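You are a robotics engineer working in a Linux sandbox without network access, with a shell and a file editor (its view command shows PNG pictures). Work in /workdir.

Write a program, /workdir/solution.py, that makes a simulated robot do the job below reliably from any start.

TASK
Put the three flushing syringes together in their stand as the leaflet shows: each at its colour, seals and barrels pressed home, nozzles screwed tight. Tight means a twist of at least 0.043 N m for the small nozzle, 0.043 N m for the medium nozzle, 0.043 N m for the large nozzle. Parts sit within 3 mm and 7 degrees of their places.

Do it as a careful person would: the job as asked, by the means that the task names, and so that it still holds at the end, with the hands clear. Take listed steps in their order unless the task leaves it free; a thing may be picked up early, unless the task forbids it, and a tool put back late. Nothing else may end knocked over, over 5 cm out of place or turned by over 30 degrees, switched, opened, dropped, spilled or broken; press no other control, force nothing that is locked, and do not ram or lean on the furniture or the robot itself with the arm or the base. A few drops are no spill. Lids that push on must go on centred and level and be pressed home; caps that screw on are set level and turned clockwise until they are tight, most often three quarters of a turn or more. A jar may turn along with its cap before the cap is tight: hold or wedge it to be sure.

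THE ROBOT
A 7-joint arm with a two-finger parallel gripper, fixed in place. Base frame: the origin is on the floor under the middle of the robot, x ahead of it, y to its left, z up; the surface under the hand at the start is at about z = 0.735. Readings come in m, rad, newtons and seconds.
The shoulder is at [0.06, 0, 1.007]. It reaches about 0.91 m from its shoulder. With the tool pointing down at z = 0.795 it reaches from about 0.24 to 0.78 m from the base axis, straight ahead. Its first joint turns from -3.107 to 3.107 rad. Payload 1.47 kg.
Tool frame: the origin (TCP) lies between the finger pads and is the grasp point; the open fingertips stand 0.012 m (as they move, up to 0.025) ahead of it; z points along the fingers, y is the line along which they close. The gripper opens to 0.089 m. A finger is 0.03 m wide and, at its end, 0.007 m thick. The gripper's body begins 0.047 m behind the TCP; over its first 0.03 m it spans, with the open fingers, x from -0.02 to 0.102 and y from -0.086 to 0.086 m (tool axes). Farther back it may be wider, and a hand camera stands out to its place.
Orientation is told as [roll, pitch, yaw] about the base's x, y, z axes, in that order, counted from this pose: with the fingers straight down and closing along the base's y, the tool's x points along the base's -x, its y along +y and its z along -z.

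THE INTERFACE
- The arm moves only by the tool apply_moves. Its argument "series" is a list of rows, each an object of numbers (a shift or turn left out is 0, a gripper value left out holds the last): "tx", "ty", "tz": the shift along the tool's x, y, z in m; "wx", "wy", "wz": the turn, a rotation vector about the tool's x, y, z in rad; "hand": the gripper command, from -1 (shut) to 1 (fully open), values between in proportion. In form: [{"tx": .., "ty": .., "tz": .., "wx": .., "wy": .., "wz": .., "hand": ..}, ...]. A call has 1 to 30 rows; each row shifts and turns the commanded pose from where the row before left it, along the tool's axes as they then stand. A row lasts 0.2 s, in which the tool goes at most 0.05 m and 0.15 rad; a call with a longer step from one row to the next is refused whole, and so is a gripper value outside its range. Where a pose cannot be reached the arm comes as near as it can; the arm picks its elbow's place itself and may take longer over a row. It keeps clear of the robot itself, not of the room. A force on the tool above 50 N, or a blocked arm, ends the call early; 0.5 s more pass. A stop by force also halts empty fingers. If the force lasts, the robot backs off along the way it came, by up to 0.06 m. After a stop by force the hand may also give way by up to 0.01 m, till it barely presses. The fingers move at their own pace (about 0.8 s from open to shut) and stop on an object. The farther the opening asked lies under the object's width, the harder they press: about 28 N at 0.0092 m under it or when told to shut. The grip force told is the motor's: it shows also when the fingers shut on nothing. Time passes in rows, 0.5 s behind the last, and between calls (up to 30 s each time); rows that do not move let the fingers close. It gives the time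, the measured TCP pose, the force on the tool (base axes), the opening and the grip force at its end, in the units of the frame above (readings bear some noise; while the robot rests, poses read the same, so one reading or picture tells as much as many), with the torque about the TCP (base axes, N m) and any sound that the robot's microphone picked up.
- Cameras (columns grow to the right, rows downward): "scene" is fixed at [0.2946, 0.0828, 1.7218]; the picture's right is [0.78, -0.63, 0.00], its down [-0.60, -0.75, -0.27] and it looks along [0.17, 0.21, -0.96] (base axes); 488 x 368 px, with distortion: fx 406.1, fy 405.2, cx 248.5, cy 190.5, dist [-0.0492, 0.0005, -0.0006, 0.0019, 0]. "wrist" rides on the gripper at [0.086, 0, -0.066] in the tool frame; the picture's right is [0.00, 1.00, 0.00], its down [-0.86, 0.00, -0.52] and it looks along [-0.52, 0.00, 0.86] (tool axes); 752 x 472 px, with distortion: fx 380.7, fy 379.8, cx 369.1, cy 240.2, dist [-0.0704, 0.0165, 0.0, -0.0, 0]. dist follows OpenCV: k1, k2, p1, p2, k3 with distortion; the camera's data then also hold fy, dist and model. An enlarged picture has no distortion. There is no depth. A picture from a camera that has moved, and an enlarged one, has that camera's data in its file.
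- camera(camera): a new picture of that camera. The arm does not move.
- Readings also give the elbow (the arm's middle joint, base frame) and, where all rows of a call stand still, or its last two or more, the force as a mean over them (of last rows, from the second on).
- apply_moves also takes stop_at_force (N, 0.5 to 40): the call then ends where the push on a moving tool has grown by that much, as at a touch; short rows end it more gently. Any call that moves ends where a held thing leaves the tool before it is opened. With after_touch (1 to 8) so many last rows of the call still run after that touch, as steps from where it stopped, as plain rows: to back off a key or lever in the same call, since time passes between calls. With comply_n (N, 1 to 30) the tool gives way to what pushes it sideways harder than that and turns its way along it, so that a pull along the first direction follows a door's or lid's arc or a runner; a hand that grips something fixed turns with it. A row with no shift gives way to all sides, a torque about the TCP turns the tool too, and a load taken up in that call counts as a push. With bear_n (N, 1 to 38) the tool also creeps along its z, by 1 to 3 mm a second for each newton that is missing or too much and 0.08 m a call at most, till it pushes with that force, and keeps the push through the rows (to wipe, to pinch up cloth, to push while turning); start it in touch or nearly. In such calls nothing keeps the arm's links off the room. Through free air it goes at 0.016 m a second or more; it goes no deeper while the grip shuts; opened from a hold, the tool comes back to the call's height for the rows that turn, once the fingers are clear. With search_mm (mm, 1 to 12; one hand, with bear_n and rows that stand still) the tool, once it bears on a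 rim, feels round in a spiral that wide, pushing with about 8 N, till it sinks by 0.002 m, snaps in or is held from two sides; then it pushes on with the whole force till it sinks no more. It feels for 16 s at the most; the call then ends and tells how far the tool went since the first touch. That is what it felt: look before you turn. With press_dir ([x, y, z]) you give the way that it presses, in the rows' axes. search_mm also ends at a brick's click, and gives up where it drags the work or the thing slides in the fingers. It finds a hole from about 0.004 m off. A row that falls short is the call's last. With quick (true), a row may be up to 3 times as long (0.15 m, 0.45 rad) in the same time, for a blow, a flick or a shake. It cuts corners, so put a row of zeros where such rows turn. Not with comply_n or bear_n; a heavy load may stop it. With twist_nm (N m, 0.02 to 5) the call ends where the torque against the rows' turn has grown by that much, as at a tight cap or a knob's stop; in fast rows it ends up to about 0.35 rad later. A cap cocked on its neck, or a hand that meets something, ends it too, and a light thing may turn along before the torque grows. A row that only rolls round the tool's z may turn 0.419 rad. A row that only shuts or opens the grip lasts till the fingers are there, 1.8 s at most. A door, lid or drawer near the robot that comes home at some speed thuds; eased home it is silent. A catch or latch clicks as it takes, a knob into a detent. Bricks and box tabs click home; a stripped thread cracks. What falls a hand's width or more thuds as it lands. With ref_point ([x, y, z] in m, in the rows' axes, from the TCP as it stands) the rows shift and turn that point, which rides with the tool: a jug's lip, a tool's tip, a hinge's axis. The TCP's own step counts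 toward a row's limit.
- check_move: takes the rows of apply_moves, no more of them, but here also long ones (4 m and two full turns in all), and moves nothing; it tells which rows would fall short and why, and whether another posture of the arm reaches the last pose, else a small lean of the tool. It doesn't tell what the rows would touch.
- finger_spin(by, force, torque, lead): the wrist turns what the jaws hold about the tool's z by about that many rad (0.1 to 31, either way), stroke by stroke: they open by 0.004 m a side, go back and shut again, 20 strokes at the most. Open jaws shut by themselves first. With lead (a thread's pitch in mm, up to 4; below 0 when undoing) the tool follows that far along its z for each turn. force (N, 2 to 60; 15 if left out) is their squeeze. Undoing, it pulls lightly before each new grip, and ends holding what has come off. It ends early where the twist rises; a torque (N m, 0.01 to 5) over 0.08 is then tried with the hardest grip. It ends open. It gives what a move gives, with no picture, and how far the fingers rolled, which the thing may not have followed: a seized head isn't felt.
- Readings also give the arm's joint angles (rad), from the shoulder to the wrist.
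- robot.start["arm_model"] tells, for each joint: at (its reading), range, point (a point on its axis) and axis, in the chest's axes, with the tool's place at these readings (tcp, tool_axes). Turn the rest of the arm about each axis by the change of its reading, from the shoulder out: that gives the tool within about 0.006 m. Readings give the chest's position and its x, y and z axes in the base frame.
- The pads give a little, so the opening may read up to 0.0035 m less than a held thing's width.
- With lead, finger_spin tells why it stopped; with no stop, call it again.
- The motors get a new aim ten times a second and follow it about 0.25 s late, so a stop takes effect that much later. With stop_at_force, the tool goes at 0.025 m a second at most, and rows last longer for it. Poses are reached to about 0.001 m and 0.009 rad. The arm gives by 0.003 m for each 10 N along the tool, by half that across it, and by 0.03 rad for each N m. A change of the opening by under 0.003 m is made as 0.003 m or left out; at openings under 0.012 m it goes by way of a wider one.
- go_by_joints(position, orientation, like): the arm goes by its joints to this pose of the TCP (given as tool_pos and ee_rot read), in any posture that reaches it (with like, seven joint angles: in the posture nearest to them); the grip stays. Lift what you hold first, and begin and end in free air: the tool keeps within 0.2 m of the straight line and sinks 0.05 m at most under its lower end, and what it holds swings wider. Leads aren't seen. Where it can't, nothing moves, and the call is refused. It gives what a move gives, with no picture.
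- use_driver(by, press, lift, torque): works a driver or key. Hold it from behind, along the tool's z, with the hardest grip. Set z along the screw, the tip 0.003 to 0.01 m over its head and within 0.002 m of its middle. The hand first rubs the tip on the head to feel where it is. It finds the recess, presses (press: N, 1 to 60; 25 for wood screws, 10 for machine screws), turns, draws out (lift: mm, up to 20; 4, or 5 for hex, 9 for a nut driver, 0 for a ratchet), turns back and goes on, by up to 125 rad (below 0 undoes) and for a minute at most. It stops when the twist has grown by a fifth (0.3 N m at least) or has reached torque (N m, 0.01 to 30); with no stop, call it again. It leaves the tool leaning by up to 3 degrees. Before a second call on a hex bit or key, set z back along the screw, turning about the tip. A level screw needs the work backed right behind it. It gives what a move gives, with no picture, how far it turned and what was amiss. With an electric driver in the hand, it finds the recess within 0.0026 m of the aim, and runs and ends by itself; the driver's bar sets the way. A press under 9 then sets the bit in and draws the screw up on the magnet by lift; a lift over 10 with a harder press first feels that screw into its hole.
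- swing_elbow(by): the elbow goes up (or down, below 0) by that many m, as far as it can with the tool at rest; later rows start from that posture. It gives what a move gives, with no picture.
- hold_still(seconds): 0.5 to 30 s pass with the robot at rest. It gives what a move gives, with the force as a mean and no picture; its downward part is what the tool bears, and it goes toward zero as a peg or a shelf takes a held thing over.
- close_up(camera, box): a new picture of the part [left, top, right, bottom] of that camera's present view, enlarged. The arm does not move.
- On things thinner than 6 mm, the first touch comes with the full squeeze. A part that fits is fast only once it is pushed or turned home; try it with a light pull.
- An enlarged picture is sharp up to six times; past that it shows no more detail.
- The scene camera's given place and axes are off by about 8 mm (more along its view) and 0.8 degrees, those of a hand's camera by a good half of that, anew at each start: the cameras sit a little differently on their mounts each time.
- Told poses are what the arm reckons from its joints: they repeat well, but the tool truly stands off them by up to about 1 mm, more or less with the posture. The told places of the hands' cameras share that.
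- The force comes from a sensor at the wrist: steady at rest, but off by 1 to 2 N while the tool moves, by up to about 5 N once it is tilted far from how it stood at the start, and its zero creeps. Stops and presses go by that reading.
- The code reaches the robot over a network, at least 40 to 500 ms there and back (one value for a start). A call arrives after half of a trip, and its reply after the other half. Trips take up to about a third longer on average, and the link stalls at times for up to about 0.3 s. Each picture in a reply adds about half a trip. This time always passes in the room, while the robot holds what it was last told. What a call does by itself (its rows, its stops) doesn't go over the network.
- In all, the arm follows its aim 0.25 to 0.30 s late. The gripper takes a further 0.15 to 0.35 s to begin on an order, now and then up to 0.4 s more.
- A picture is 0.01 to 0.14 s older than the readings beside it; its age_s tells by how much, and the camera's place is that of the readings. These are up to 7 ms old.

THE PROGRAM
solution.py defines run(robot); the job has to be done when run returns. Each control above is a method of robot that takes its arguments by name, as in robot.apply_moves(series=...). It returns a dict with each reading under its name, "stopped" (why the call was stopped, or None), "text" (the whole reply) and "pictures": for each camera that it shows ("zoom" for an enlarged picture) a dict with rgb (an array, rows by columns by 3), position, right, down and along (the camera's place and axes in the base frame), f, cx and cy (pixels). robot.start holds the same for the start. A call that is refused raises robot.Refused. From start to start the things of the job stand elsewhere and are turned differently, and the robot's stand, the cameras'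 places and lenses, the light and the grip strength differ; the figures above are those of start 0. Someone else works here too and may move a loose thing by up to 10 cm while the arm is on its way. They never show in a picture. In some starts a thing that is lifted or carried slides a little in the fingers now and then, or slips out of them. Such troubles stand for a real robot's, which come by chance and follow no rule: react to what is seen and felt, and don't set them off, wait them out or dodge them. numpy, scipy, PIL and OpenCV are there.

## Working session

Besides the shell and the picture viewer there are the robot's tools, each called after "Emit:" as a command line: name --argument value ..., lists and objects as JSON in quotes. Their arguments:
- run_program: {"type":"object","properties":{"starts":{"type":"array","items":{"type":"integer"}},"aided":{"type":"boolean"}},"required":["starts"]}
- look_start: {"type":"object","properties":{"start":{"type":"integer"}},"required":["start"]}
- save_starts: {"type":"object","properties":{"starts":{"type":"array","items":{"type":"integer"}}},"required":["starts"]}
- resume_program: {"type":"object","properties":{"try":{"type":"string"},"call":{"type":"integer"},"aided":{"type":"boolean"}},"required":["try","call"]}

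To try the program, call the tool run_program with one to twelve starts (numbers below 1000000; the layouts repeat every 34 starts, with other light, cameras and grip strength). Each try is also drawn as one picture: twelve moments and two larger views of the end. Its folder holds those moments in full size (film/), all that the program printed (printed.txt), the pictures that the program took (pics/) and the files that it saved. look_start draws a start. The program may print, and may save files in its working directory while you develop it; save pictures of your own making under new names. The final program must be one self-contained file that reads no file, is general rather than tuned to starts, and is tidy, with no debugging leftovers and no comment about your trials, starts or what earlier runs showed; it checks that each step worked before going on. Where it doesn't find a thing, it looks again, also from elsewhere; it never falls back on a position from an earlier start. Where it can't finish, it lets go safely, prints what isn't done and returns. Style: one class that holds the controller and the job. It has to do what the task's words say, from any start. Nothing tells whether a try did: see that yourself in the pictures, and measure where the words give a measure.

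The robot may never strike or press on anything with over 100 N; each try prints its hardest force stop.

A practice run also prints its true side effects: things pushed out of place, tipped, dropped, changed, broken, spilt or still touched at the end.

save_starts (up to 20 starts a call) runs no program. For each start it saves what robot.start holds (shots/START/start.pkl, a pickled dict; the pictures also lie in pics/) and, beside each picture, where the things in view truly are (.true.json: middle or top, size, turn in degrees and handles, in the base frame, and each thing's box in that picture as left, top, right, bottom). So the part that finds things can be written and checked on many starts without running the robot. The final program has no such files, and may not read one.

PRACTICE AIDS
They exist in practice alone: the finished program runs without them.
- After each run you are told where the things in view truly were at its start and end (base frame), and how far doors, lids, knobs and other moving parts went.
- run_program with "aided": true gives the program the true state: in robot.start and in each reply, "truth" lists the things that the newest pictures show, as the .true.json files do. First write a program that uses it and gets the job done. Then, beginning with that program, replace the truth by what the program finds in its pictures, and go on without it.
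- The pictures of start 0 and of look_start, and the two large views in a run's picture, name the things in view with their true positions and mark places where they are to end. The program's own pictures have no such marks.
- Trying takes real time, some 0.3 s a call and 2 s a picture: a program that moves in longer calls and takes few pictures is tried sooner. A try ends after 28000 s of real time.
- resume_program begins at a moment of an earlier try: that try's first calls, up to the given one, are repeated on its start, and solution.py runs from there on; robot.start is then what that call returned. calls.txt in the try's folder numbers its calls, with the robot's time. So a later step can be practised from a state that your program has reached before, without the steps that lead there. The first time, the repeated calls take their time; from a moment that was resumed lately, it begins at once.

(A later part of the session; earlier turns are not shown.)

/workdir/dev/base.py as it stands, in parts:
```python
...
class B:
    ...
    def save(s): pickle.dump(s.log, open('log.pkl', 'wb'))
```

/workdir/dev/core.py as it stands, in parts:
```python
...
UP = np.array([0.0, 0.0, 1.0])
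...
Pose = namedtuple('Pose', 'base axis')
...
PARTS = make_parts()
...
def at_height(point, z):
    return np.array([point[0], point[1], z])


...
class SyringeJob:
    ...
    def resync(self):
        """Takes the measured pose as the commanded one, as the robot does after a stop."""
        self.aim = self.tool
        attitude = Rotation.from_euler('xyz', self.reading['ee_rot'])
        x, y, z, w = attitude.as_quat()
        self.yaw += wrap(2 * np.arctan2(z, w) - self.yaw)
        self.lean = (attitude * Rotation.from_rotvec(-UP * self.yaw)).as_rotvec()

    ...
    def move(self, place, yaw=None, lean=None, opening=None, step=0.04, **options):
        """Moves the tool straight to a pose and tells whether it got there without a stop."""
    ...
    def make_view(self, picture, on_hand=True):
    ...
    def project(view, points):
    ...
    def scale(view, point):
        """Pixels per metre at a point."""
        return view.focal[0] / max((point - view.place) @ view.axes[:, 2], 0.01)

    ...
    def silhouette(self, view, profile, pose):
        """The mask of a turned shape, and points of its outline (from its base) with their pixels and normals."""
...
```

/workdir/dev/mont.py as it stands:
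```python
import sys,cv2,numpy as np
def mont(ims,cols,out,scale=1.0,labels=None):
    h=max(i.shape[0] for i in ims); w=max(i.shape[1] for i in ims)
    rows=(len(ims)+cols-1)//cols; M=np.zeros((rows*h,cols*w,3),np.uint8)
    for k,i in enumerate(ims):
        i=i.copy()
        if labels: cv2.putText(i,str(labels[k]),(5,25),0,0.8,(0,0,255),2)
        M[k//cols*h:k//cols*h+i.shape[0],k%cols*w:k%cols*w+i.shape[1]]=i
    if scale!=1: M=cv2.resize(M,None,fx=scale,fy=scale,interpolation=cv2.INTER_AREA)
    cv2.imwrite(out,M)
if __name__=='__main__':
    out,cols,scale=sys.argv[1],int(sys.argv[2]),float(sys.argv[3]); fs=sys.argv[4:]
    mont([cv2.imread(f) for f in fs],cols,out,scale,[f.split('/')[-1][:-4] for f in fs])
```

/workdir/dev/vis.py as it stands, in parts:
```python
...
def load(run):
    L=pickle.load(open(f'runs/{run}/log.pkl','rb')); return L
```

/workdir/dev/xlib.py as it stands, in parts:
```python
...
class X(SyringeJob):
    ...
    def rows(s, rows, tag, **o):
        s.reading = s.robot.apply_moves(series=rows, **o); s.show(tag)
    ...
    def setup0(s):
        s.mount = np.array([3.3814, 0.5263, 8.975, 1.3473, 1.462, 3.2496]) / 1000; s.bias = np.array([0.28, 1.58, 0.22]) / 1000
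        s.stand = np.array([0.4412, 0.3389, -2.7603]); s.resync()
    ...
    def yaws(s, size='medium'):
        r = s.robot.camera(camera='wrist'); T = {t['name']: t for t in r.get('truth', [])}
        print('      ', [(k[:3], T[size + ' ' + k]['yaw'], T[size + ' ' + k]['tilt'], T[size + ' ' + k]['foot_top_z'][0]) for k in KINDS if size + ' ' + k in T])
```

```bash
cd /workdir; cut -c1-200 runs/014_start0/printed.txt | head -30; tail -45 runs/014_start0/calls.txt | tr '\n' ';'
```

```text
bear t 301.4 p [444.5 331.2 894.3] r [0.004, 0.004, 0.902] F [0.2, 0.5, 0.4] T [-0.04, 0.02, -0.01] gap 0.0176  
open t 302.9 p [444.8 331.4 893.3] r [0.004, 0.004, 0.902] F [0.0, 0.0, 0.2] T [-0.01, 0.0, 0.0] gap 0.0344  
       [('plu', -72.0, 0, 0.743), ('sea', -134.0, 0, 0.848), ('bar', -77.0, 0, 0.766), ('noz', -47.0, 0, 0.866)]
back t 306.7 p [444.5 331.7 893.8] r [-0.002, 0.003, -0.583] F [0.5, -0.2, -0.1] T [0.02, 0.07, -0.01] gap 0.0344  
shut t 308.1 p [444.  332.  893.7] r [-0.002, 0.004, -0.587] F [0.3, 0.0, 0.3] T [0.0, 0.05, 0.0] gap 0.0176  
       [('plu', -72.0, 0, 0.743), ('sea', -134.0, 0, 0.848), ('bar', -77.0, 0, 0.766), ('noz', -47.0, 0, 0.866)]
bear t 310.5 p [444.7 332.6 893.7] r [-0.004, 0.004, -0.587] F [-0.4, -0.8, 4.2] T [-0.04, 0.12, 0.0] gap 0.0176  
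turn t 311.9 p [445.  332.4 893.7] r [0.002, 0.005, -0.832] F [-0.3, 0.7, 3.2] T [0.06, 0.04, 0.0] gap 0.0176  
       [('plu', -80.0, 0, 0.743), ('sea', -142.0, 0, 0.848), ('bar', -85.0, 0, 0.766), ('noz', -61.0, 0, 0.866)]
turn t 313.7 p [444.7 332.5 893.6] r [0.0, 0.004, -1.082] F [0.3, 0.0, 3.7] T [0.05, -0.01, 0.0] gap 0.0176  
       [('plu', -90.0, 0, 0.743), ('sea', -152.0, 0, 0.848), ('bar', -95.0, 0, 0.766), ('noz', -75.0, 0, 0.866)]
turn t 315.5 p [445.5 332.5 893.3] r [0.0, 0.0, -1.332] F [0.1, -0.1, 5.1] T [0.0, 0.06, 0.0] gap 0.0176  
       [('plu', -104.0, 0, 0.743), ('sea', -166.0, 0, 0.848), ('bar', -109.0, 0, 0.766), ('noz', -90.0, 0, 0.866)]
turn t 317.4 p [445.  332.2 893.4] r [0.003, 0.004, -1.582] F [0.6, 0.1, 3.5] T [0.03, 0.05, 0.0] gap 0.0176  
       [('plu', -118.0, 0, 0.743), ('sea', 180.0, 0, 0.848), ('bar', -124.0, 0, 0.766), ('noz', -104.0, 0, 0.866)]
turn t 319.2 p [444.7 332.5 893.4] r [0.003, 0.004, -1.831] F [0.7, 0.1, 3.3] T [0.01, 0.01, 0.0] gap 0.0176  
       [('plu', -132.0, 0, 0.743), ('sea', 165.0, 0, 0.848), ('bar', -138.0, 0, 0.766), ('noz', -118.0, 0, 0.866)]
turn t 321.0 p [445.  332.  893.4] r [-0.001, 0.005, -2.083] F [0.8, 0.2, 3.5] T [-0.06, -0.04, 0.01] gap 0.0176  
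       [('plu', -147.0, 0, 0.743), ('sea', 151.0, 0, 0.848), ('bar', -152.0, 0, 0.766), ('noz', -133.0, 0, 0.866)]
turn t 322.8 p [445.  332.1 893.4] r [0.0, 0.004, -2.33] F [0.3, 0.6, 4.0] T [-0.02, 0.08, 0.0] gap 0.0176  
       [('plu', -161.0, 0, 0.743), ('sea', 137.0, 0, 0.848), ('bar', -167.0, 0, 0.766), ('noz', -147.0, 0, 0.866)]
turn t 324.6 p [444.7 332.5 893.4] r [0.003, 0.002, -2.582] F [0.6, -0.2, 3.8] T [-0.04, 0.05, 0.0] gap 0.0176  
       [('plu', -175.0, 0, 0.743), ('sea', 122.0, 0, 0.848), ('bar', 179.0, 0, 0.766), ('noz', -161.0, 0, 0.866)]
turn t 326.5 p [445.5 332.  893.3] r [-0.002, 0.002, -2.833] F [0.3, -0.4, 4.3] T [-0.07, 0.07, 0.0] gap 0.0176  
       [('plu', 170.0, 0, 0.743), ('sea', 108.0, 0, 0.848), ('bar', 165.0, 0, 0.766), ('noz', -176.0, 0, 0.866)]
turn t 328.3 p [444.6 332.1 893.5] r [0.0, 0.0, -3.084] F [0.4, 0.1, 3.7] T [-0.04, 0.06, 0.0] gap 0.0176  
       [('plu', 156.0, 0, 0.743), ('sea', 94.0, 0, 0.848), ('bar', 150.0, 0, 0.766), ('noz', 170.0, 0, 0.866)]
turn t 330.1 p [444.6 331.9 893.5] r [-0.002, 0.004, 2.952] F [0.5, 0.1, 4.0] T [-0.05, 0.0, 0.0] gap 0.0176  
       [('plu', 142.0, 0, 0.743), ('sea', 79.0, 0, 0.848), ('bar', 136.0, 0, 0.766), ('noz', 156.0, 0, 0.866)]
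turn t 331.9 p [445.4 331.9 893.5] r [0.0, 0.002, 2.698] F [0.4, -0.5, 4.0] T [-0.09, 0.05, 0.01] gap 0.0176  
277 303.2 s camera;278 306.7 s apply_moves;279 308.1 s apply_moves;280 308.4 s camera;281 310.5 s apply_moves;282 311.9 s apply_moves;283 312.2 s camera;284 313.7 s apply_moves;285 314.0 s camera;286 315.5 s apply_moves;287 315.8 s camera;288 317.4 s apply_moves;289 317.6 s camera;290 319.2 s apply_moves;291 319.4 s camera;292 321.0 s apply_moves;293 321.3 s camera;294 322.8 s apply_moves;295 323.1 s camera;296 324.6 s apply_moves;297 324.9 s camera;298 326.5 s apply_moves;299 326.7 s camera;300 328.3 s apply_moves;301 328.6 s camera;302 330.1 s apply_moves;303 330.4 s camera;304 331.9 s apply_moves;305 332.2 s camera;306 333.7 s apply_moves;307 334.0 s camera;308 335.5 s apply_moves;309 335.8 s camera;310 337.4 s apply_moves;311 337.6 s camera;312 339.3 s apply_moves;313 339.6 s camera;314 341.1 s apply_moves;315 341.4 s camera;316 342.9 s apply_moves;317 343.2 s camera;318 344.7 s apply_moves;319 345.0 s camera;320 346.6 s apply_moves;321 346.9 s camera;
```

```bash
cd /workdir; cat > dev/e9.py <<'E'
def run(robot):
    s = X(robot); s.setup0(); size = 'medium'
    for f, tw in ((4, 0.02), (8, 0.02), (8, 0.03), (14, 0.03), (14, 0.05), (20, 0.05), (20, 0.07), (23, 0.07), (23, 0.1)):
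        s.rows([{}] * 6, 'bear', bear_n=f)
        s.rows([{'wz': 0.1}] * 5, 'turn %d %.2f' % (f, tw), bear_n=f, twist_nm=tw); s.yaws()
E
cat dev/core.py dev/xlib.py dev/e9.py > solution.py
```

```text
(no output)
```

Emit:
resume_program --try "014_start0" --call 281 --aided true

```text
start 0: the program ran to its end; ended at 343 s after 27 calls; force stops 0; side effects: syr barrel is still touched; syr nozzle is still touched; picture: runs/015_start0/film.png
truly, at the start (base frame, m): syringe stand middle [0.441, 0.338, 0.745], turned -158.0 degrees; small plunger middle [0.303, 0.555, 0.789], turned -41.0 degrees; medium plunger middle [0.254, 0.498, 0.795], turned -41.0 degrees; large plunger middle [0.352, 0.612, 0.801], turned -41.0 degrees; small seal middle [0.412, 0.559, 0.745], turned -41.0 degrees; small barrel middle [0.6, 0.075, 0.788], turned -49.0 degrees; small nozzle middle [0.606, 0.183, 0.758], turned -49.0 degrees; medium seal middle [0.363, 0.503, 0.745], turned -41.0 degrees; medium barrel middle [0.714, 0.173, 0.793], turned -49.0 degrees; medium nozzle middle [0.549, 0.135, 0.758], turned -49.0 degrees; large seal middle [0.315, 0.446, 0.745], turned -41.0 degrees; large barrel middle [0.657, 0.124, 0.8], turned -49.0 degrees; large nozzle middle [0.663, 0.232, 0.758], turned -49.0 degrees; plunger tray middle [0.333, 0.529, 0.739], turned -41.0 degrees
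truly, at the end (base frame, m): syringe stand middle [0.441, 0.338, 0.745], turned -158.0 degrees; small plunger middle [0.303, 0.555, 0.789], turned -41.0 degrees; medium plunger middle [0.451, 0.336, 0.8], turned -70.0 degrees; large plunger middle [0.352, 0.612, 0.801], turned -41.0 degrees; small seal middle [0.412, 0.559, 0.745], turned -41.0 degrees; small barrel middle [0.6, 0.075, 0.788], turned -49.0 degrees; small nozzle middle [0.606, 0.183, 0.758], turned -49.0 degrees; medium seal middle [0.458, 0.341, 0.856], turned -133.0 degrees; medium barrel middle [0.453, 0.338, 0.821], turned -76.0 degrees; medium nozzle middle [0.462, 0.344, 0.885], turned -75.0 degrees; large seal middle [0.315, 0.446, 0.745], turned -41.0 degrees; large barrel middle [0.657, 0.124, 0.8], turned -49.0 degrees; large nozzle middle [0.663, 0.232, 0.758], turned -49.0 degrees; plunger tray middle [0.333, 0.529, 0.739], turned -41.0 degrees; barrel tray middle [0.632, 0.153, 0.739], turned -49.0 degrees; leaflet middle [0.743, 0.449, 0.868], turned -42.0 degrees
-0.822] F [-1.7, -1.8, 14.2] T [-0.12, 0.22, -0.02] gap 0.0176  
turn 14 0.03 t 324.6 p [447.3 335.5 893.6] r [0.004, -0.002, -0.86] F [-0.1, -0.7, 1.6] T [-0.07, 0.12, -0.01] gap 0.0176 stopped in row 2: the torque grew by the amount asked; the commanded p 
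       [('plu', -70.0, 2, 0.743), ('sea', -132.0, 2, 0.848), ('bar', -75.0, 2, 0.766), ('noz', -62.0, 2, 0.866)]
bear t 327.1 p [449.3 337.  893.4] r [0.007, -0.002, -0.862] F [-2.0, -2.1, 14.2] T [-0.2, 0.32, -0.02] gap 0.0176  
turn 14 0.05 t 328.3 p [449.3 336.7 893.6] r [0.005, -0.002, -0.923] F [-0.7, -0.7, 1.0] T [-0.12, 0.12, -0.01] gap 0.0181 stopped in row 3: the torque grew by the amount asked; the commanded p 
       [('plu', -68.0, 3, 0.743), ('sea', -130.0, 3, 0.848), ('bar', -73.0, 3, 0.766), ('noz', -66.0, 3, 0.866)]
bear t 330.7 p [451.7 339.7 893. ] r [0.016, -0.005, -0.925] F [-2.1, -2.1, 19.3] T [-0.27, 0.31, -0.03] gap 0.0181  
turn 20 0.05 t 331.8 p [452.2 339.7 893.1] r [0.009, -0.002, -0.955] F [-1.5, -0.7, 1.8] T [-0.09, 0.18, -0.01] gap 0.0185 stopped in row 2: the torque grew by the amount asked; the commanded p 
       [('plu', -63.0, 5, 0.743), ('sea', -126.0, 5, 0.848), ('bar', -69.0, 5, 0.765), ('noz', -68.0, 5, 0.865)]
bear t 334.2 p [454.8 341.6 892.4] r [0.011, -0.007, -0.956] F [-2.4, -2.7, 20.5] T [-0.32, 0.52, -0.02] gap 0.0185  
turn 20 0.07 t 335.5 p [455.  341.2 892.7] r [0.005, -0.009, -1.033] F [-0.9, -1.0, 2.2] T [-0.13, 0.22, -0.01] gap 0.0185 stopped in row 3: the torque grew by the amount asked; the commanded p 
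       [('plu', -67.0, 6, 0.742), ('sea', -130.0, 6, 0.848), ('bar', -73.0, 6, 0.765), ('noz', -72.0, 6, 0.865)]
bear t 337.9 p [457.8 343.5 892.5] r [0.005, -0.009, -1.033] F [-3.7, -3.2, 23.1] T [-0.49, 0.67, -0.02] gap 0.0185  
turn 23 0.07 t 339.0 p [456.8 343.  893. ] r [0.002, -0.01, -1.054] F [-1.1, -1.1, 2.6] T [-0.15, 0.28, -0.02] gap 0.0185 stopped in row 2: the torque grew by the amount asked; the commanded p 
       [('plu', -69.0, 8, 0.742), ('sea', -131.0, 8, 0.847), ('bar', -74.0, 8, 0.765), ('noz', -73.0, 7, 0.865)]
bear t 341.4 p [460.4 345.2 892.8] r [0.002, -0.009, -1.054] F [-3.4, -3.0, 23.8] T [-0.48, 0.73, -0.01] gap 0.0189  
turn 23 0.10 t 342.5 p [459.9 345.1 893.3] r [-0.004, -0.009, -1.08] F [-1.5, -1.1, 2.7] T [-0.17, 0.25, -0.01] gap 0.0189 stopped in row 2: the torque grew by the amount asked; the commanded p 
       [('plu', -70.0, 9, 0.742), ('sea', -133.0, 9, 0.847), ('bar', -76.0, 9, 0.764), ('noz', -75.0, 9, 0.864)]
```

```bash
cd /workdir; cut -c1-260 runs/015_start0/printed.txt | head -30
```

```text
bear t 312.5 p [444.4 332.2 893.5] r [-0.002, 0.004, -0.586] F [0.1, 0.1, 3.8] T [-0.07, 0.11, 0.0] gap 0.0176  
turn 4 0.02 t 313.9 p [444.3 332.4 893.8] r [0.002, 0.002, -0.749] F [0.3, 0.1, 0.8] T [-0.03, 0.03, 0.0] gap 0.0176 stopped in row 4: the torque grew by the amount asked; the commanded p 
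       [('plu', -75.0, 0, 0.743), ('sea', -137.0, 0, 0.848), ('bar', -80.0, 0, 0.766), ('noz', -56.0, 0, 0.866)]
bear t 316.4 p [445.3 333.1 893.3] r [0.003, 0.004, -0.75] F [-1.1, -1.2, 8.0] T [-0.1, 0.11, 0.0] gap 0.0176  
turn 8 0.02 t 317.4 p [444.8 333.1 893.5] r [0.002, 0.0, -0.782] F [0.2, -0.6, 1.1] T [-0.04, 0.08, -0.01] gap 0.0176 stopped in row 2: the torque grew by the amount asked; the commanded p 
       [('plu', -72.0, 0, 0.743), ('sea', -134.0, 0, 0.848), ('bar', -78.0, 0, 0.766), ('noz', -58.0, 0, 0.866)]
bear t 319.9 p [445.8 333.9 893.5] r [0.002, 0.0, -0.782] F [-1.0, -1.6, 8.4] T [-0.14, 0.2, -0.02] gap 0.0176  
turn 8 0.03 t 321.0 p [445.8 333.9 893.6] r [0.002, 0.0, -0.82] F [0.1, -0.7, 1.0] T [-0.03, 0.06, -0.01] gap 0.0176 stopped in row 2: the torque grew by the amount asked; the commanded p 
       [('plu', -72.0, 1, 0.743), ('sea', -134.0, 1, 0.848), ('bar', -78.0, 1, 0.766), ('noz', -60.0, 1, 0.866)]
bear t 323.4 p [447.1 335.4 893.4] r [0.007, 0.0, -0.822] F [-1.7, -1.8, 14.2] T [-0.12, 0.22, -0.02] gap 0.0176  
turn 14 0.03 t 324.6 p [447.3 335.5 893.6] r [0.004, -0.002, -0.86] F [-0.1, -0.7, 1.6] T [-0.07, 0.12, -0.01] gap 0.0176 stopped in row 2: the torque grew by the amount asked; the commanded p 
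       [('plu', -70.0, 2, 0.743), ('sea', -132.0, 2, 0.848), ('bar', -75.0, 2, 0.766), ('noz', -62.0, 2, 0.866)]
bear t 327.1 p [449.3 337.  893.4] r [0.007, -0.002, -0.862] F [-2.0, -2.1, 14.2] T [-0.2, 0.32, -0.02] gap 0.0176  
turn 14 0.05 t 328.3 p [449.3 336.7 893.6] r [0.005, -0.002, -0.923] F [-0.7, -0.7, 1.0] T [-0.12, 0.12, -0.01] gap 0.0181 stopped in row 3: the torque grew by the amount asked; the commanded p 
       [('plu', -68.0, 3, 0.743), ('sea', -130.0, 3, 0.848), ('bar', -73.0, 3, 0.766), ('noz', -66.0, 3, 0.866)]
bear t 330.7 p [451.7 339.7 893. ] r [0.016, -0.005, -0.925] F [-2.1, -2.1, 19.3] T [-0.27, 0.31, -0.03] gap 0.0181  
turn 20 0.05 t 331.8 p [452.2 339.7 893.1] r [0.009, -0.002, -0.955] F [-1.5, -0.7, 1.8] T [-0.09, 0.18, -0.01] gap 0.0185 stopped in row 2: the torque grew by the amount asked; the commanded p 
       [('plu', -63.0, 5, 0.743), ('sea', -126.0, 5, 0.848), ('bar', -69.0, 5, 0.765), ('noz', -68.0, 5, 0.865)]
bear t 334.2 p [454.8 341.6 892.4] r [0.011, -0.007, -0.956] F [-2.4, -2.7, 20.5] T [-0.32, 0.52, -0.02] gap 0.0185  
turn 20 0.07 t 335.5 p [455.  341.2 892.7] r [0.005, -0.009, -1.033] F [-0.9, -1.0, 2.2] T [-0.13, 0.22, -0.01] gap 0.0185 stopped in row 3: the torque grew by the amount asked; the commanded p 
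       [('plu', -67.0, 6, 0.742), ('sea', -130.0, 6, 0.848), ('bar', -73.0, 6, 0.765), ('noz', -72.0, 6, 0.865)]
bear t 337.9 p [457.8 343.5 892.5] r [0.005, -0.009, -1.033] F [-3.7, -3.2, 23.1] T [-0.49, 0.67, -0.02] gap 0.0185  
turn 23 0.07 t 339.0 p [456.8 343.  893. ] r [0.002, -0.01, -1.054] F [-1.1, -1.1, 2.6] T [-0.15, 0.28, -0.02] gap 0.0185 stopped in row 2: the torque grew by the amount asked; the commanded p 
       [('plu', -69.0, 8, 0.742), ('sea', -131.0, 8, 0.847), ('bar', -74.0, 8, 0.765), ('noz', -73.0, 7, 0.865)]
bear t 341.4 p [460.4 345.2 892.8] r [0.002, -0.009, -1.054] F [-3.4, -3.0, 23.8] T [-0.48, 0.73, -0.01] gap 0.0189  
turn 23 0.10 t 342.5 p [459.9 345.1 893.3] r [-0.004, -0.009, -1.08] F [-1.5, -1.1, 2.7] T [-0.17, 0.25, -0.01] gap 0.0189 stopped in row 2: the torque grew by the amount asked; the commanded p 
       [('plu', -70.0, 9, 0.742), ('sea', -133.0, 9, 0.847), ('bar', -76.0, 9, 0.764), ('noz', -75.0, 9, 0.864)]
```

```bash
cd /workdir; cat > dev/e9.py <<'E'
def run(robot):
    s = X(robot); s.setup0(); size = 'medium'; home = s.aim.copy(); s.yaws()
    for f, tw in ((15, 0.02), (15, 0.02), (15, 0.03), (15, 0.04), (15, 0.05), (15, 0.06), (15, 0.08), (15, 0.1), (15, 0.13), (22, 0.13), (22, 0.16), (22, 0.2)):
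        s.reading = robot.apply_moves(series=[{}] * 7, bear_n=f)
        s.rows([{'wz': 0.025}] * 20, 'turn %d %.2f' % (f, tw), bear_n=f, twist_nm=tw); s.yaws()
        if not s.reading['stopped']: s.reading = robot.apply_moves(series=[{}] * 8, bear_n=1)
        s.resync(); s.move(at_height(home, s.aim[2]), lean=np.zeros(3))
    print(s.reading['text'])
E
cat dev/core.py dev/xlib.py dev/e9.py > solution.py
```

```text
(no output)
```

Emit:
resume_program --try "014_start0" --call 281 --aided true

```text
start 0: the program ran to its end; ended at 410 s after 51 calls; force stops 0; side effects: syr nozzle is still touched; picture: runs/016_start0/film.png
truly, at the start (base frame, m): syringe stand middle [0.441, 0.338, 0.745], turned -158.0 degrees; small plunger middle [0.303, 0.555, 0.789], turned -41.0 degrees; medium plunger middle [0.254, 0.498, 0.795], turned -41.0 degrees; large plunger middle [0.352, 0.612, 0.801], turned -41.0 degrees; small seal middle [0.412, 0.559, 0.745], turned -41.0 degrees; small barrel middle [0.6, 0.075, 0.788], turned -49.0 degrees; small nozzle middle [0.606, 0.183, 0.758], turned -49.0 degrees; medium seal middle [0.363, 0.503, 0.745], turned -41.0 degrees; medium barrel middle [0.714, 0.173, 0.793], turned -49.0 degrees; medium nozzle middle [0.549, 0.135, 0.758], turned -49.0 degrees; large seal middle [0.315, 0.446, 0.745], turned -41.0 degrees; large barrel middle [0.657, 0.124, 0.8], turned -49.0 degrees; large nozzle middle [0.663, 0.232, 0.758], turned -49.0 degrees; plunger tray middle [0.333, 0.529, 0.739], turned -41.0 degrees
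truly, at the end (base frame, m): syringe stand middle [0.441, 0.338, 0.745], turned -158.0 degrees; small plunger middle [0.303, 0.555, 0.789], turned -41.0 degrees; medium plunger middle [0.443, 0.331, 0.799], turned -178.0 degrees; large plunger middle [0.352, 0.612, 0.801], turned -41.0 degrees; small seal middle [0.412, 0.559, 0.745], turned -41.0 degrees; small barrel middle [0.6, 0.075, 0.788], turned -49.0 degrees; small nozzle middle [0.606, 0.183, 0.758], turned -49.0 degrees; medium seal middle [0.443, 0.331, 0.855], turned 120.0 degrees; medium barrel middle [0.443, 0.331, 0.82], turned 177.0 degrees; medium nozzle middle [0.443, 0.332, 0.885], turned 177.0 degrees; large seal middle [0.315, 0.446, 0.745], turned -41.0 degrees; large barrel middle [0.657, 0.124, 0.8], turned -49.0 degrees; large nozzle middle [0.663, 0.232, 0.758], turned -49.0 degrees; plunger tray middle [0.333, 0.529, 0.739], turned -41.0 degrees; barrel tray middle [0.632, 0.153, 0.739], turned -49.0 degrees; leaflet middle [0.743, 0.449, 0.868], turned -42.0 degrees
 2, 0.848), ('bar', -79.0, 2, 0.766), ('noz', -64.0, 2, 0.866)]
turn 15 0.06 t 343.4 p [445.9 333.5 893.2] r [0.007, 0.003, -1.007] F [-0.2, -0.2, 2.4] T [-0.03, 0.05, -0.01] gap 0.0176 stopped in row 6: the torque grew by the amount asked; the commanded p 
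       [('plu', -75.0, 1, 0.743), ('sea', -137.0, 1, 0.848), ('bar', -81.0, 1, 0.766), ('noz', -70.0, 1, 0.866)]
turn 15 0.08 t 352.1 p [446.6 334.8 893.2] r [0.009, 0.0, -1.229] F [-0.1, -0.4, 2.9] T [-0.04, 0.07, -0.01] gap 0.0176 stopped in row 11: the torque grew by the amount asked; the commanded  
       [('plu', -80.0, 2, 0.743), ('sea', -143.0, 1, 0.848), ('bar', -86.0, 2, 0.766), ('noz', -83.0, 1, 0.866)]
turn 15 0.10 t 363.9 p [446.5 334.5 892.7] r [0.004, 0.001, -1.709] F [0.3, -0.4, 2.2] T [0.02, 0.13, 0.0] gap 0.0176 stopped in row 20: the torque grew by the amount asked; the commanded  
       [('plu', -103.0, 1, 0.743), ('sea', -166.0, 1, 0.848), ('bar', -109.0, 1, 0.766), ('noz', -109.0, 1, 0.866)]
turn 15 0.13 t 375.5 p [447.2 335.6 891.9] r [0.003, 0.012, -2.201] F [-0.6, -0.8, 16.0] T [0.04, 0.09, 0.06] gap 0.0176  
       [('plu', -129.0, 1, 0.743), ('sea', 169.0, 1, 0.848), ('bar', -134.0, 1, 0.766), ('noz', -134.0, 2, 0.865)]
turn 22 0.13 t 384.0 p [448.9 337.  891.7] r [0.002, 0.023, -2.269] F [0.4, -0.5, 1.8] T [0.01, 0.13, 0.0] gap 0.0172 stopped in row 4: the torque grew by the amount asked; the commanded p 
       [('plu', -131.0, 3, 0.743), ('sea', 166.0, 3, 0.848), ('bar', -137.0, 3, 0.766), ('noz', -137.0, 3, 0.866)]
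turn 22 0.16 t 394.2 p [448.8 334.7 891.6] r [-0.003, 0.016, -2.646] F [0.3, -0.7, 2.6] T [-0.03, 0.16, 0.0] gap 0.0172 stopped in row 16: the torque grew by the amount asked; the commanded  
       [('plu', -151.0, 2, 0.743), ('sea', 146.0, 2, 0.848), ('bar', -157.0, 2, 0.766), ('noz', -157.0, 2, 0.866)]
turn 22 0.20 t 405.9 p [449.4 334.4 891.1] r [-0.002, 0.016, -3.14] F [0.0, -3.1, 21.2] T [-0.31, 0.1, 0.08] gap 0.0172  
       [('plu', -178.0, 2, 0.742), ('sea', 120.0, 2, 0.848), ('bar', 177.0, 2, 0.765), ('noz', 176.0, 2, 0.865)]
clock: 409.7
tool_pos: [0.4446, 0.3316, 0.8909]
ee_rot: [0.003, -0.002, -3.142]
ft_force: [1.2, -0.6, 1.0]
ft_torque: [0.01, -0.08, -0.01]
finger_gap: 0.0172
grasp_force: 28.3
joint angles: [0.646, 0.211, 0.072, 2.007, -0.019, 0.929, 0.726]
elbow: [0.1481, 0.071, 1.2818]
joints allow a turn about the tool's z of: [2.443, -3.84]
chest position: [0.0002, -0.0, 1.0069]
chest axes: [[1.0, 0.0, 0.0], [0.0, 1.0, 0.0], [0.0, 0.0, 1.0]]
```

```bash
cd /workdir; cut -c1-260 runs/016_start0/printed.txt | head -26
```

```text
       [('plu', -72.0, 1, 0.743), ('sea', -134.0, 1, 0.848), ('bar', -77.0, 1, 0.766), ('noz', -47.0, 0, 0.866)]
turn 15 0.02 t 314.6 p [446.7 333.2 893.8] r [0.005, 0.0, -0.639] F [-0.2, -0.2, 1.8] T [-0.07, 0.08, -0.01] gap 0.0176 stopped in row 4: the torque grew by the amount asked; the commanded p 
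       [('plu', -71.0, 1, 0.743), ('sea', -134.0, 1, 0.848), ('bar', -77.0, 1, 0.766), ('noz', -50.0, 1, 0.866)]
turn 15 0.02 t 319.6 p [445.7 334.2 893.6] r [0.003, -0.005, -0.672] F [0.0, -0.1, 2.0] T [-0.03, 0.06, -0.01] gap 0.0176 stopped in row 3: the torque grew by the amount asked; the commanded p 
       [('plu', -71.0, 1, 0.743), ('sea', -133.0, 1, 0.848), ('bar', -76.0, 1, 0.766), ('noz', -52.0, 1, 0.866)]
turn 15 0.03 t 325.1 p [447.8 334.3 893.6] r [0.007, -0.004, -0.731] F [0.0, -0.5, 2.0] T [-0.06, 0.08, -0.01] gap 0.0176 stopped in row 4: the torque grew by the amount asked; the commanded p 
       [('plu', -71.0, 2, 0.743), ('sea', -133.0, 2, 0.848), ('bar', -77.0, 2, 0.766), ('noz', -55.0, 2, 0.866)]
turn 15 0.04 t 330.2 p [446.2 335.  893.5] r [0.007, -0.001, -0.784] F [0.1, -0.3, 1.7] T [-0.04, 0.12, -0.01] gap 0.0176 stopped in row 3: the torque grew by the amount asked; the commanded p 
       [('plu', -72.0, 2, 0.743), ('sea', -134.0, 2, 0.848), ('bar', -77.0, 2, 0.766), ('noz', -58.0, 2, 0.866)]
turn 15 0.05 t 336.3 p [447.8 333.8 893.7] r [0.007, -0.002, -0.899] F [-0.2, -0.1, 2.2] T [-0.07, 0.08, -0.01] gap 0.0176 stopped in row 6: the torque grew by the amount asked; the commanded p 
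       [('plu', -74.0, 2, 0.743), ('sea', -136.0, 2, 0.848), ('bar', -79.0, 2, 0.766), ('noz', -64.0, 2, 0.866)]
turn 15 0.06 t 343.4 p [445.9 333.5 893.2] r [0.007, 0.003, -1.007] F [-0.2, -0.2, 2.4] T [-0.03, 0.05, -0.01] gap 0.0176 stopped in row 6: the torque grew by the amount asked; the commanded p 
       [('plu', -75.0, 1, 0.743), ('sea', -137.0, 1, 0.848), ('bar', -81.0, 1, 0.766), ('noz', -70.0, 1, 0.866)]
turn 15 0.08 t 352.1 p [446.6 334.8 893.2] r [0.009, 0.0, -1.229] F [-0.1, -0.4, 2.9] T [-0.04, 0.07, -0.01] gap 0.0176 stopped in row 11: the torque grew by the amount asked; the commanded  
       [('plu', -80.0, 2, 0.743), ('sea', -143.0, 1, 0.848), ('bar', -86.0, 2, 0.766), ('noz', -83.0, 1, 0.866)]
turn 15 0.10 t 363.9 p [446.5 334.5 892.7] r [0.004, 0.001, -1.709] F [0.3, -0.4, 2.2] T [0.02, 0.13, 0.0] gap 0.0176 stopped in row 20: the torque grew by the amount asked; the commanded  
       [('plu', -103.0, 1, 0.743), ('sea', -166.0, 1, 0.848), ('bar', -109.0, 1, 0.766), ('noz', -109.0, 1, 0.866)]
turn 15 0.13 t 375.5 p [447.2 335.6 891.9] r [0.003, 0.012, -2.201] F [-0.6, -0.8, 16.0] T [0.04, 0.09, 0.06] gap 0.0176  
       [('plu', -129.0, 1, 0.743), ('sea', 169.0, 1, 0.848), ('bar', -134.0, 1, 0.766), ('noz', -134.0, 2, 0.865)]
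turn 22 0.13 t 384.0 p [448.9 337.  891.7] r [0.002, 0.023, -2.269] F [0.4, -0.5, 1.8] T [0.01, 0.13, 0.0] gap 0.0172 stopped in row 4: the torque grew by the amount asked; the commanded p 
       [('plu', -131.0, 3, 0.743), ('sea', 166.0, 3, 0.848), ('bar', -137.0, 3, 0.766), ('noz', -137.0, 3, 0.866)]
turn 22 0.16 t 394.2 p [448.8 334.7 891.6] r [-0.003, 0.016, -2.646] F [0.3, -0.7, 2.6] T [-0.03, 0.16, 0.0] gap 0.0172 stopped in row 16: the torque grew by the amount asked; the commanded  
       [('plu', -151.0, 2, 0.743), ('sea', 146.0, 2, 0.848), ('bar', -157.0, 2, 0.766), ('noz', -157.0, 2, 0.866)]
turn 22 0.20 t 405.9 p [449.4 334.4 891.1] r [-0.002, 0.016, -3.14] F [0.0, -3.1, 21.2] T [-0.31, 0.1, 0.08] gap 0.0172  
       [('plu', -178.0, 2, 0.742), ('sea', 120.0, 2, 0.848), ('bar', 177.0, 2, 0.765), ('noz', 176.0, 2, 0.865)]
clock: 409.7
```

```bash
cd /workdir; ls runs/010_start0/pics runs/011_start0/pics | tr '\n' ' ' | sed 's/[0-9]*_[a-z]*.json//g'; R=runs/008_start0/pics; python3 dev/mont.py /tmp/m.png 3 0.75 $R/130_wrist.png $R/134_wrist.png $R/137_zoom.png $R/140_zoom.png $R/146_zoom.png $R/196_wrist.png $R/203_zoom.png $R/206_zoom.png $R/212_zoom.png
```

```text
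runs/010_start0/pics:  121_wrist.png  122_zoom.png  125_wrist.png  131_wrist.png  132_zoom.png  134_wrist.png  136_wrist.png  139_wrist.png  140_wrist.png  154_wrist.png  167_wrist.png  runs/011_start0/pics:  173_wrist.png  174_zoom.png  175_wrist.png  180_wrist.png  181_zoom.png  184_wrist.png  190_wrist.png  191_zoom.png  193_wrist.png  195_wrist.png  197_wrist.png  198_wrist.png  211_wrist.png  213_wrist.png  215_wrist.png  217_wrist.png  220_wrist.png  222_wrist.png  224_wrist.png  226_wrist.png  228_wrist.png  230_wrist.png  232_wrist.png  235_wrist.png  237_wrist.png 
```

View /tmp/m.png

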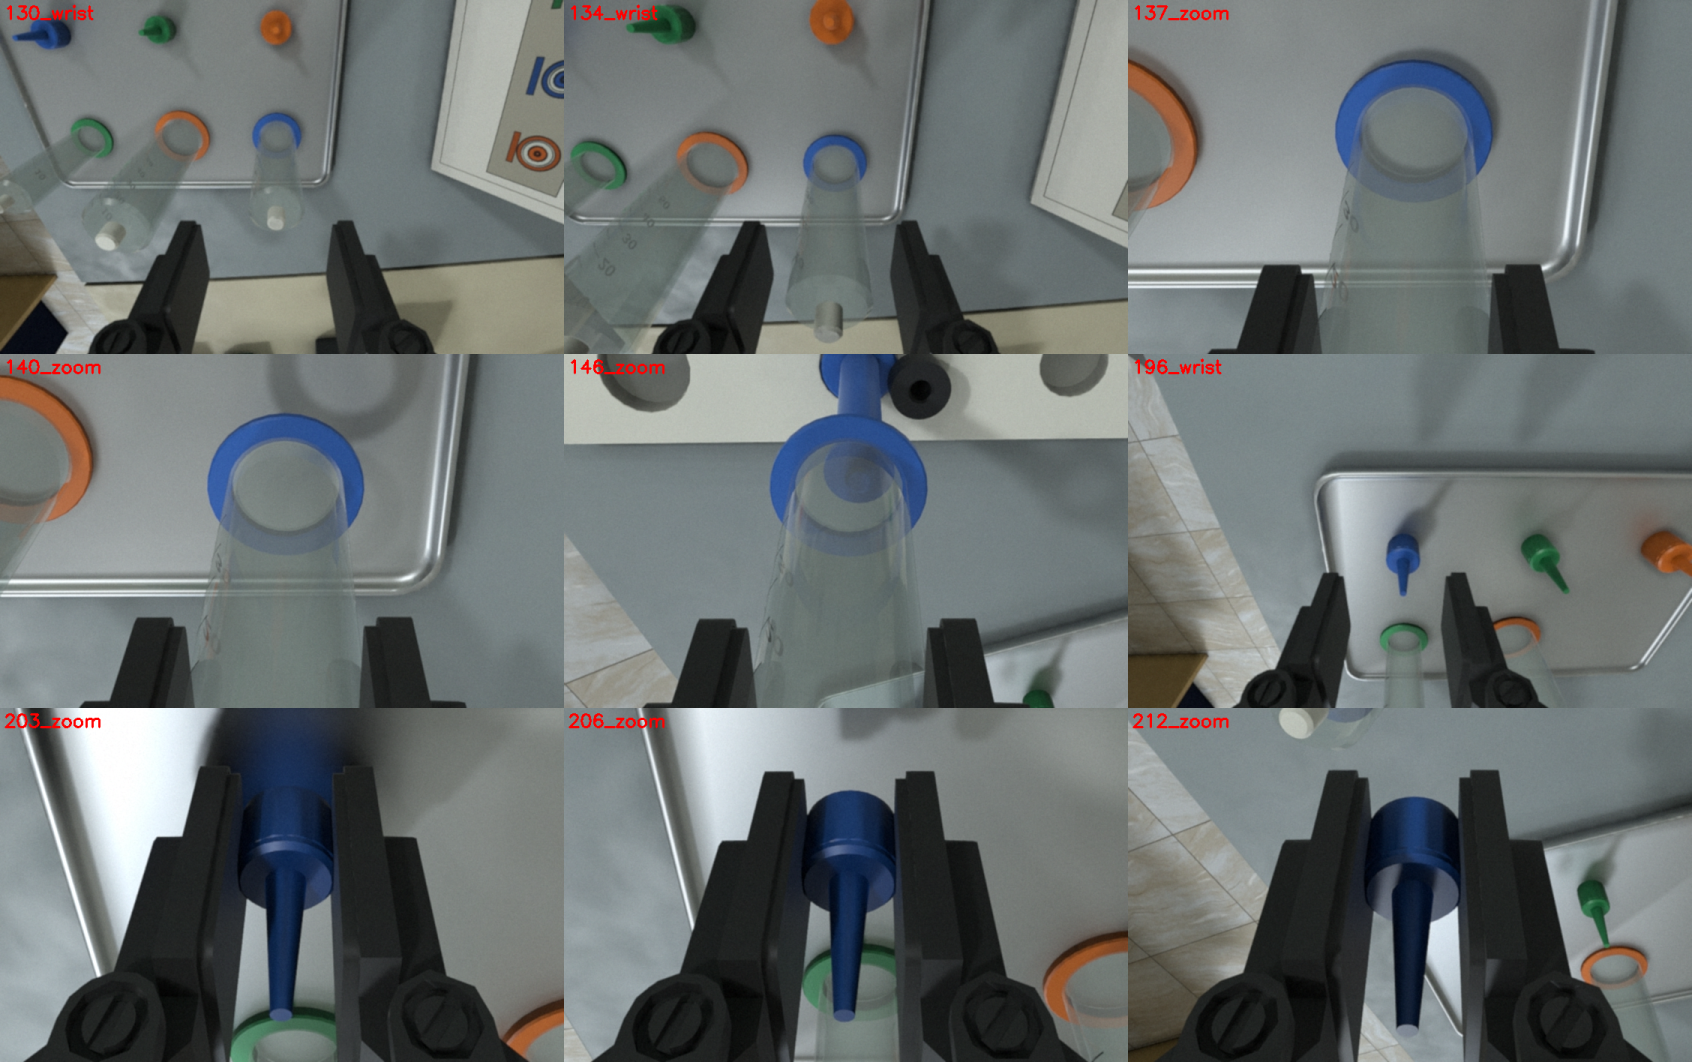

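```bash
cd /workdir; cat dev/vis.py | head -60; cat > dev/off.py <<'E'
"""offline helpers"""
import sys, json, pickle, glob, numpy as np, cv2
sys.path.insert(0, '/workdir/dev')
from PIL import Image
def load_pic(path):
    d = json.load(open(path.replace('.png', '.json'))); d['rgb'] = np.array(Image.open(path).convert('RGB')); return d
class Fake:
    def __init__(s, start): s.start = start
def job(core, i=0):
    return core.SyringeJob(Fake(pickle.load(open(f'/workdir/shots/{i}/start.pkl', 'rb'))))
def draw(img, px, col=(255, 0, 0), k=1, r=1):
    for p in px: cv2.circle(img, (int(round((p[0] + .5) * k * 16 - 8)), int(round((p[1] + .5) * k * 16 - 8))), r * 16, col, -1, cv2.LINE_AA, 4)
E
cat runs/008_start0/pics/137_zoom.json; echo; grep -o '"name": "[a-z]* barrel"[^}]*' shots/0/pics/000_scene.true.json | head -3; python3 -c "
import json
for t in json.load(open('shots/0/pics/000_scene.true.json')): print(t)" | head -20
```

```text
import numpy as np, cv2, pickle
from scipy.spatial.transform import Rotation as Rot
from scipy.optimize import least_squares
from scipy.ndimage import map_coordinates
np.set_printoptions(precision=4,suppress=True,linewidth=200)
class Cam:
    def __init__(s,pic,corr=np.zeros(6)):
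        s.pic=pic; s.rgb=pic['rgb']
        R=np.array([pic['right'],pic['down'],pic['along']]).T; U,_,V=np.linalg.svd(R); s.R0=U@V; s.p0=np.array(pic['position'])
        s.f=np.array([pic['f'],pic.get('fy',pic['f'])]); s.c=np.array([pic['cx'],pic['cy']]); s.k=np.array(pic.get('dist',np.zeros(5)))
        s.set(corr)
    def set(s,corr):
        s.p=s.p0+s.R0@corr[:3]; s.R=s.R0@Rot.from_rotvec(corr[3:6]).as_matrix()
    def proj(s,X):
        q=(X-s.p)@s.R; x=q[...,0]/q[...,2]; y=q[...,1]/q[...,2]; r2=x*x+y*y; k=s.k
        g=1+k[0]*r2+k[1]*r2*r2
        return np.stack([x*g+2*k[2]*x*y+k[3]*(r2+2*x*x), y*g+k[2]*(r2+2*y*y)+2*k[3]*x*y],-1)*s.f+s.c
def rectify(cam,c,yaw,z,w,h,res):
    xs=(np.arange(int(w/res))+.5)*res-w/2; ys=h/2-(np.arange(int(h/res))+.5)*res
    X,Y=np.meshgrid(xs,ys); P=np.stack([c[0]+X*np.cos(yaw)-Y*np.sin(yaw),c[1]+X*np.sin(yaw)+Y*np.cos(yaw),np.full_like(X,z)],-1)
    uv=cam.proj(P).astype(np.float32); return cv2.remap(cam.rgb,uv[...,0],uv[...,1],cv2.INTER_CUBIC)
def load(run):
    L=pickle.load(open(f'runs/{run}/log.pkl','rb')); return L
{"position": [0.6578, 0.2403, 0.9005], "right": [0.7601, 0.6497, -0.0027], "down": [0.5564, -0.6487, 0.5194], "along": [0.3357, -0.3963, -0.8546], "f": 941.0, "cx": 400.0, "cy": 230.0, "age_s": 0.013}
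"name": "small barrel", "centre": [0.6, 0.075, 0.788], "size": [0.033, 0.033, 0.097], "yaw": -49.0, "tilt": 0, "foot_top_z": [0.739, 0.836], "box": [344, 213, 364, 233]
"name": "medium barrel", "centre": [0.714, 0.173, 0.793], "size": [0.037, 0.037, 0.108], "yaw": -49.0, "tilt": 0, "foot_top_z": [0.739, 0.847], "box": [349, 150, 373, 176]
"name": "large barrel", "centre": [0.657, 0.124, 0.8], "size": [0.042, 0.042, 0.122], "yaw": -49.0, "tilt": 0, "foot_top_z": [0.739, 0.861], "box": [346, 177, 373, 205]
time_s
things
```

```bash
cd /workdir; cat > dev/t_fl.py <<'E'
from off import *
import core; from core import *
np.set_printoptions(precision=2, suppress=True, linewidth=200)
s = job(core); s.mount = np.array([3.3814, 0.5263, 8.975, 1.3473, 1.462, 3.2496]) / 1000
part = PARTS['barrel', 'medium']; out = []
for n in ('137_zoom', '140_zoom'):
    s.reading = {'finger_gap': 0.0275}
    v = s.make_view(load_pic(f'/workdir/runs/008_start0/pics/{n}.png')); A = v.tool_axes
    pose = Pose(v.tool + A @ np.array([.0003, 0, .09514]), UP)
    _, pts, px, nm = s.silhouette(v, part.profile, pose)
    c = s.project(v, pose.base).astype(int); x0, y0 = c[0] - 130, c[1] - 120; k = 3
    img = cv2.resize(v.rgb[y0:y0 + 240, x0:x0 + 260], None, fx=k, fy=k, interpolation=cv2.INTER_CUBIC)
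    draw(img, px - [x0, y0], k=k); out.append(img)
    print(n, s.scale(v, pose.base))
Image.fromarray(np.hstack(out)).save('/tmp/m.png')
E
python3 dev/t_fl.py
```

```text
137_zoom 5395.976229699128
140_zoom 5366.15787008762
```

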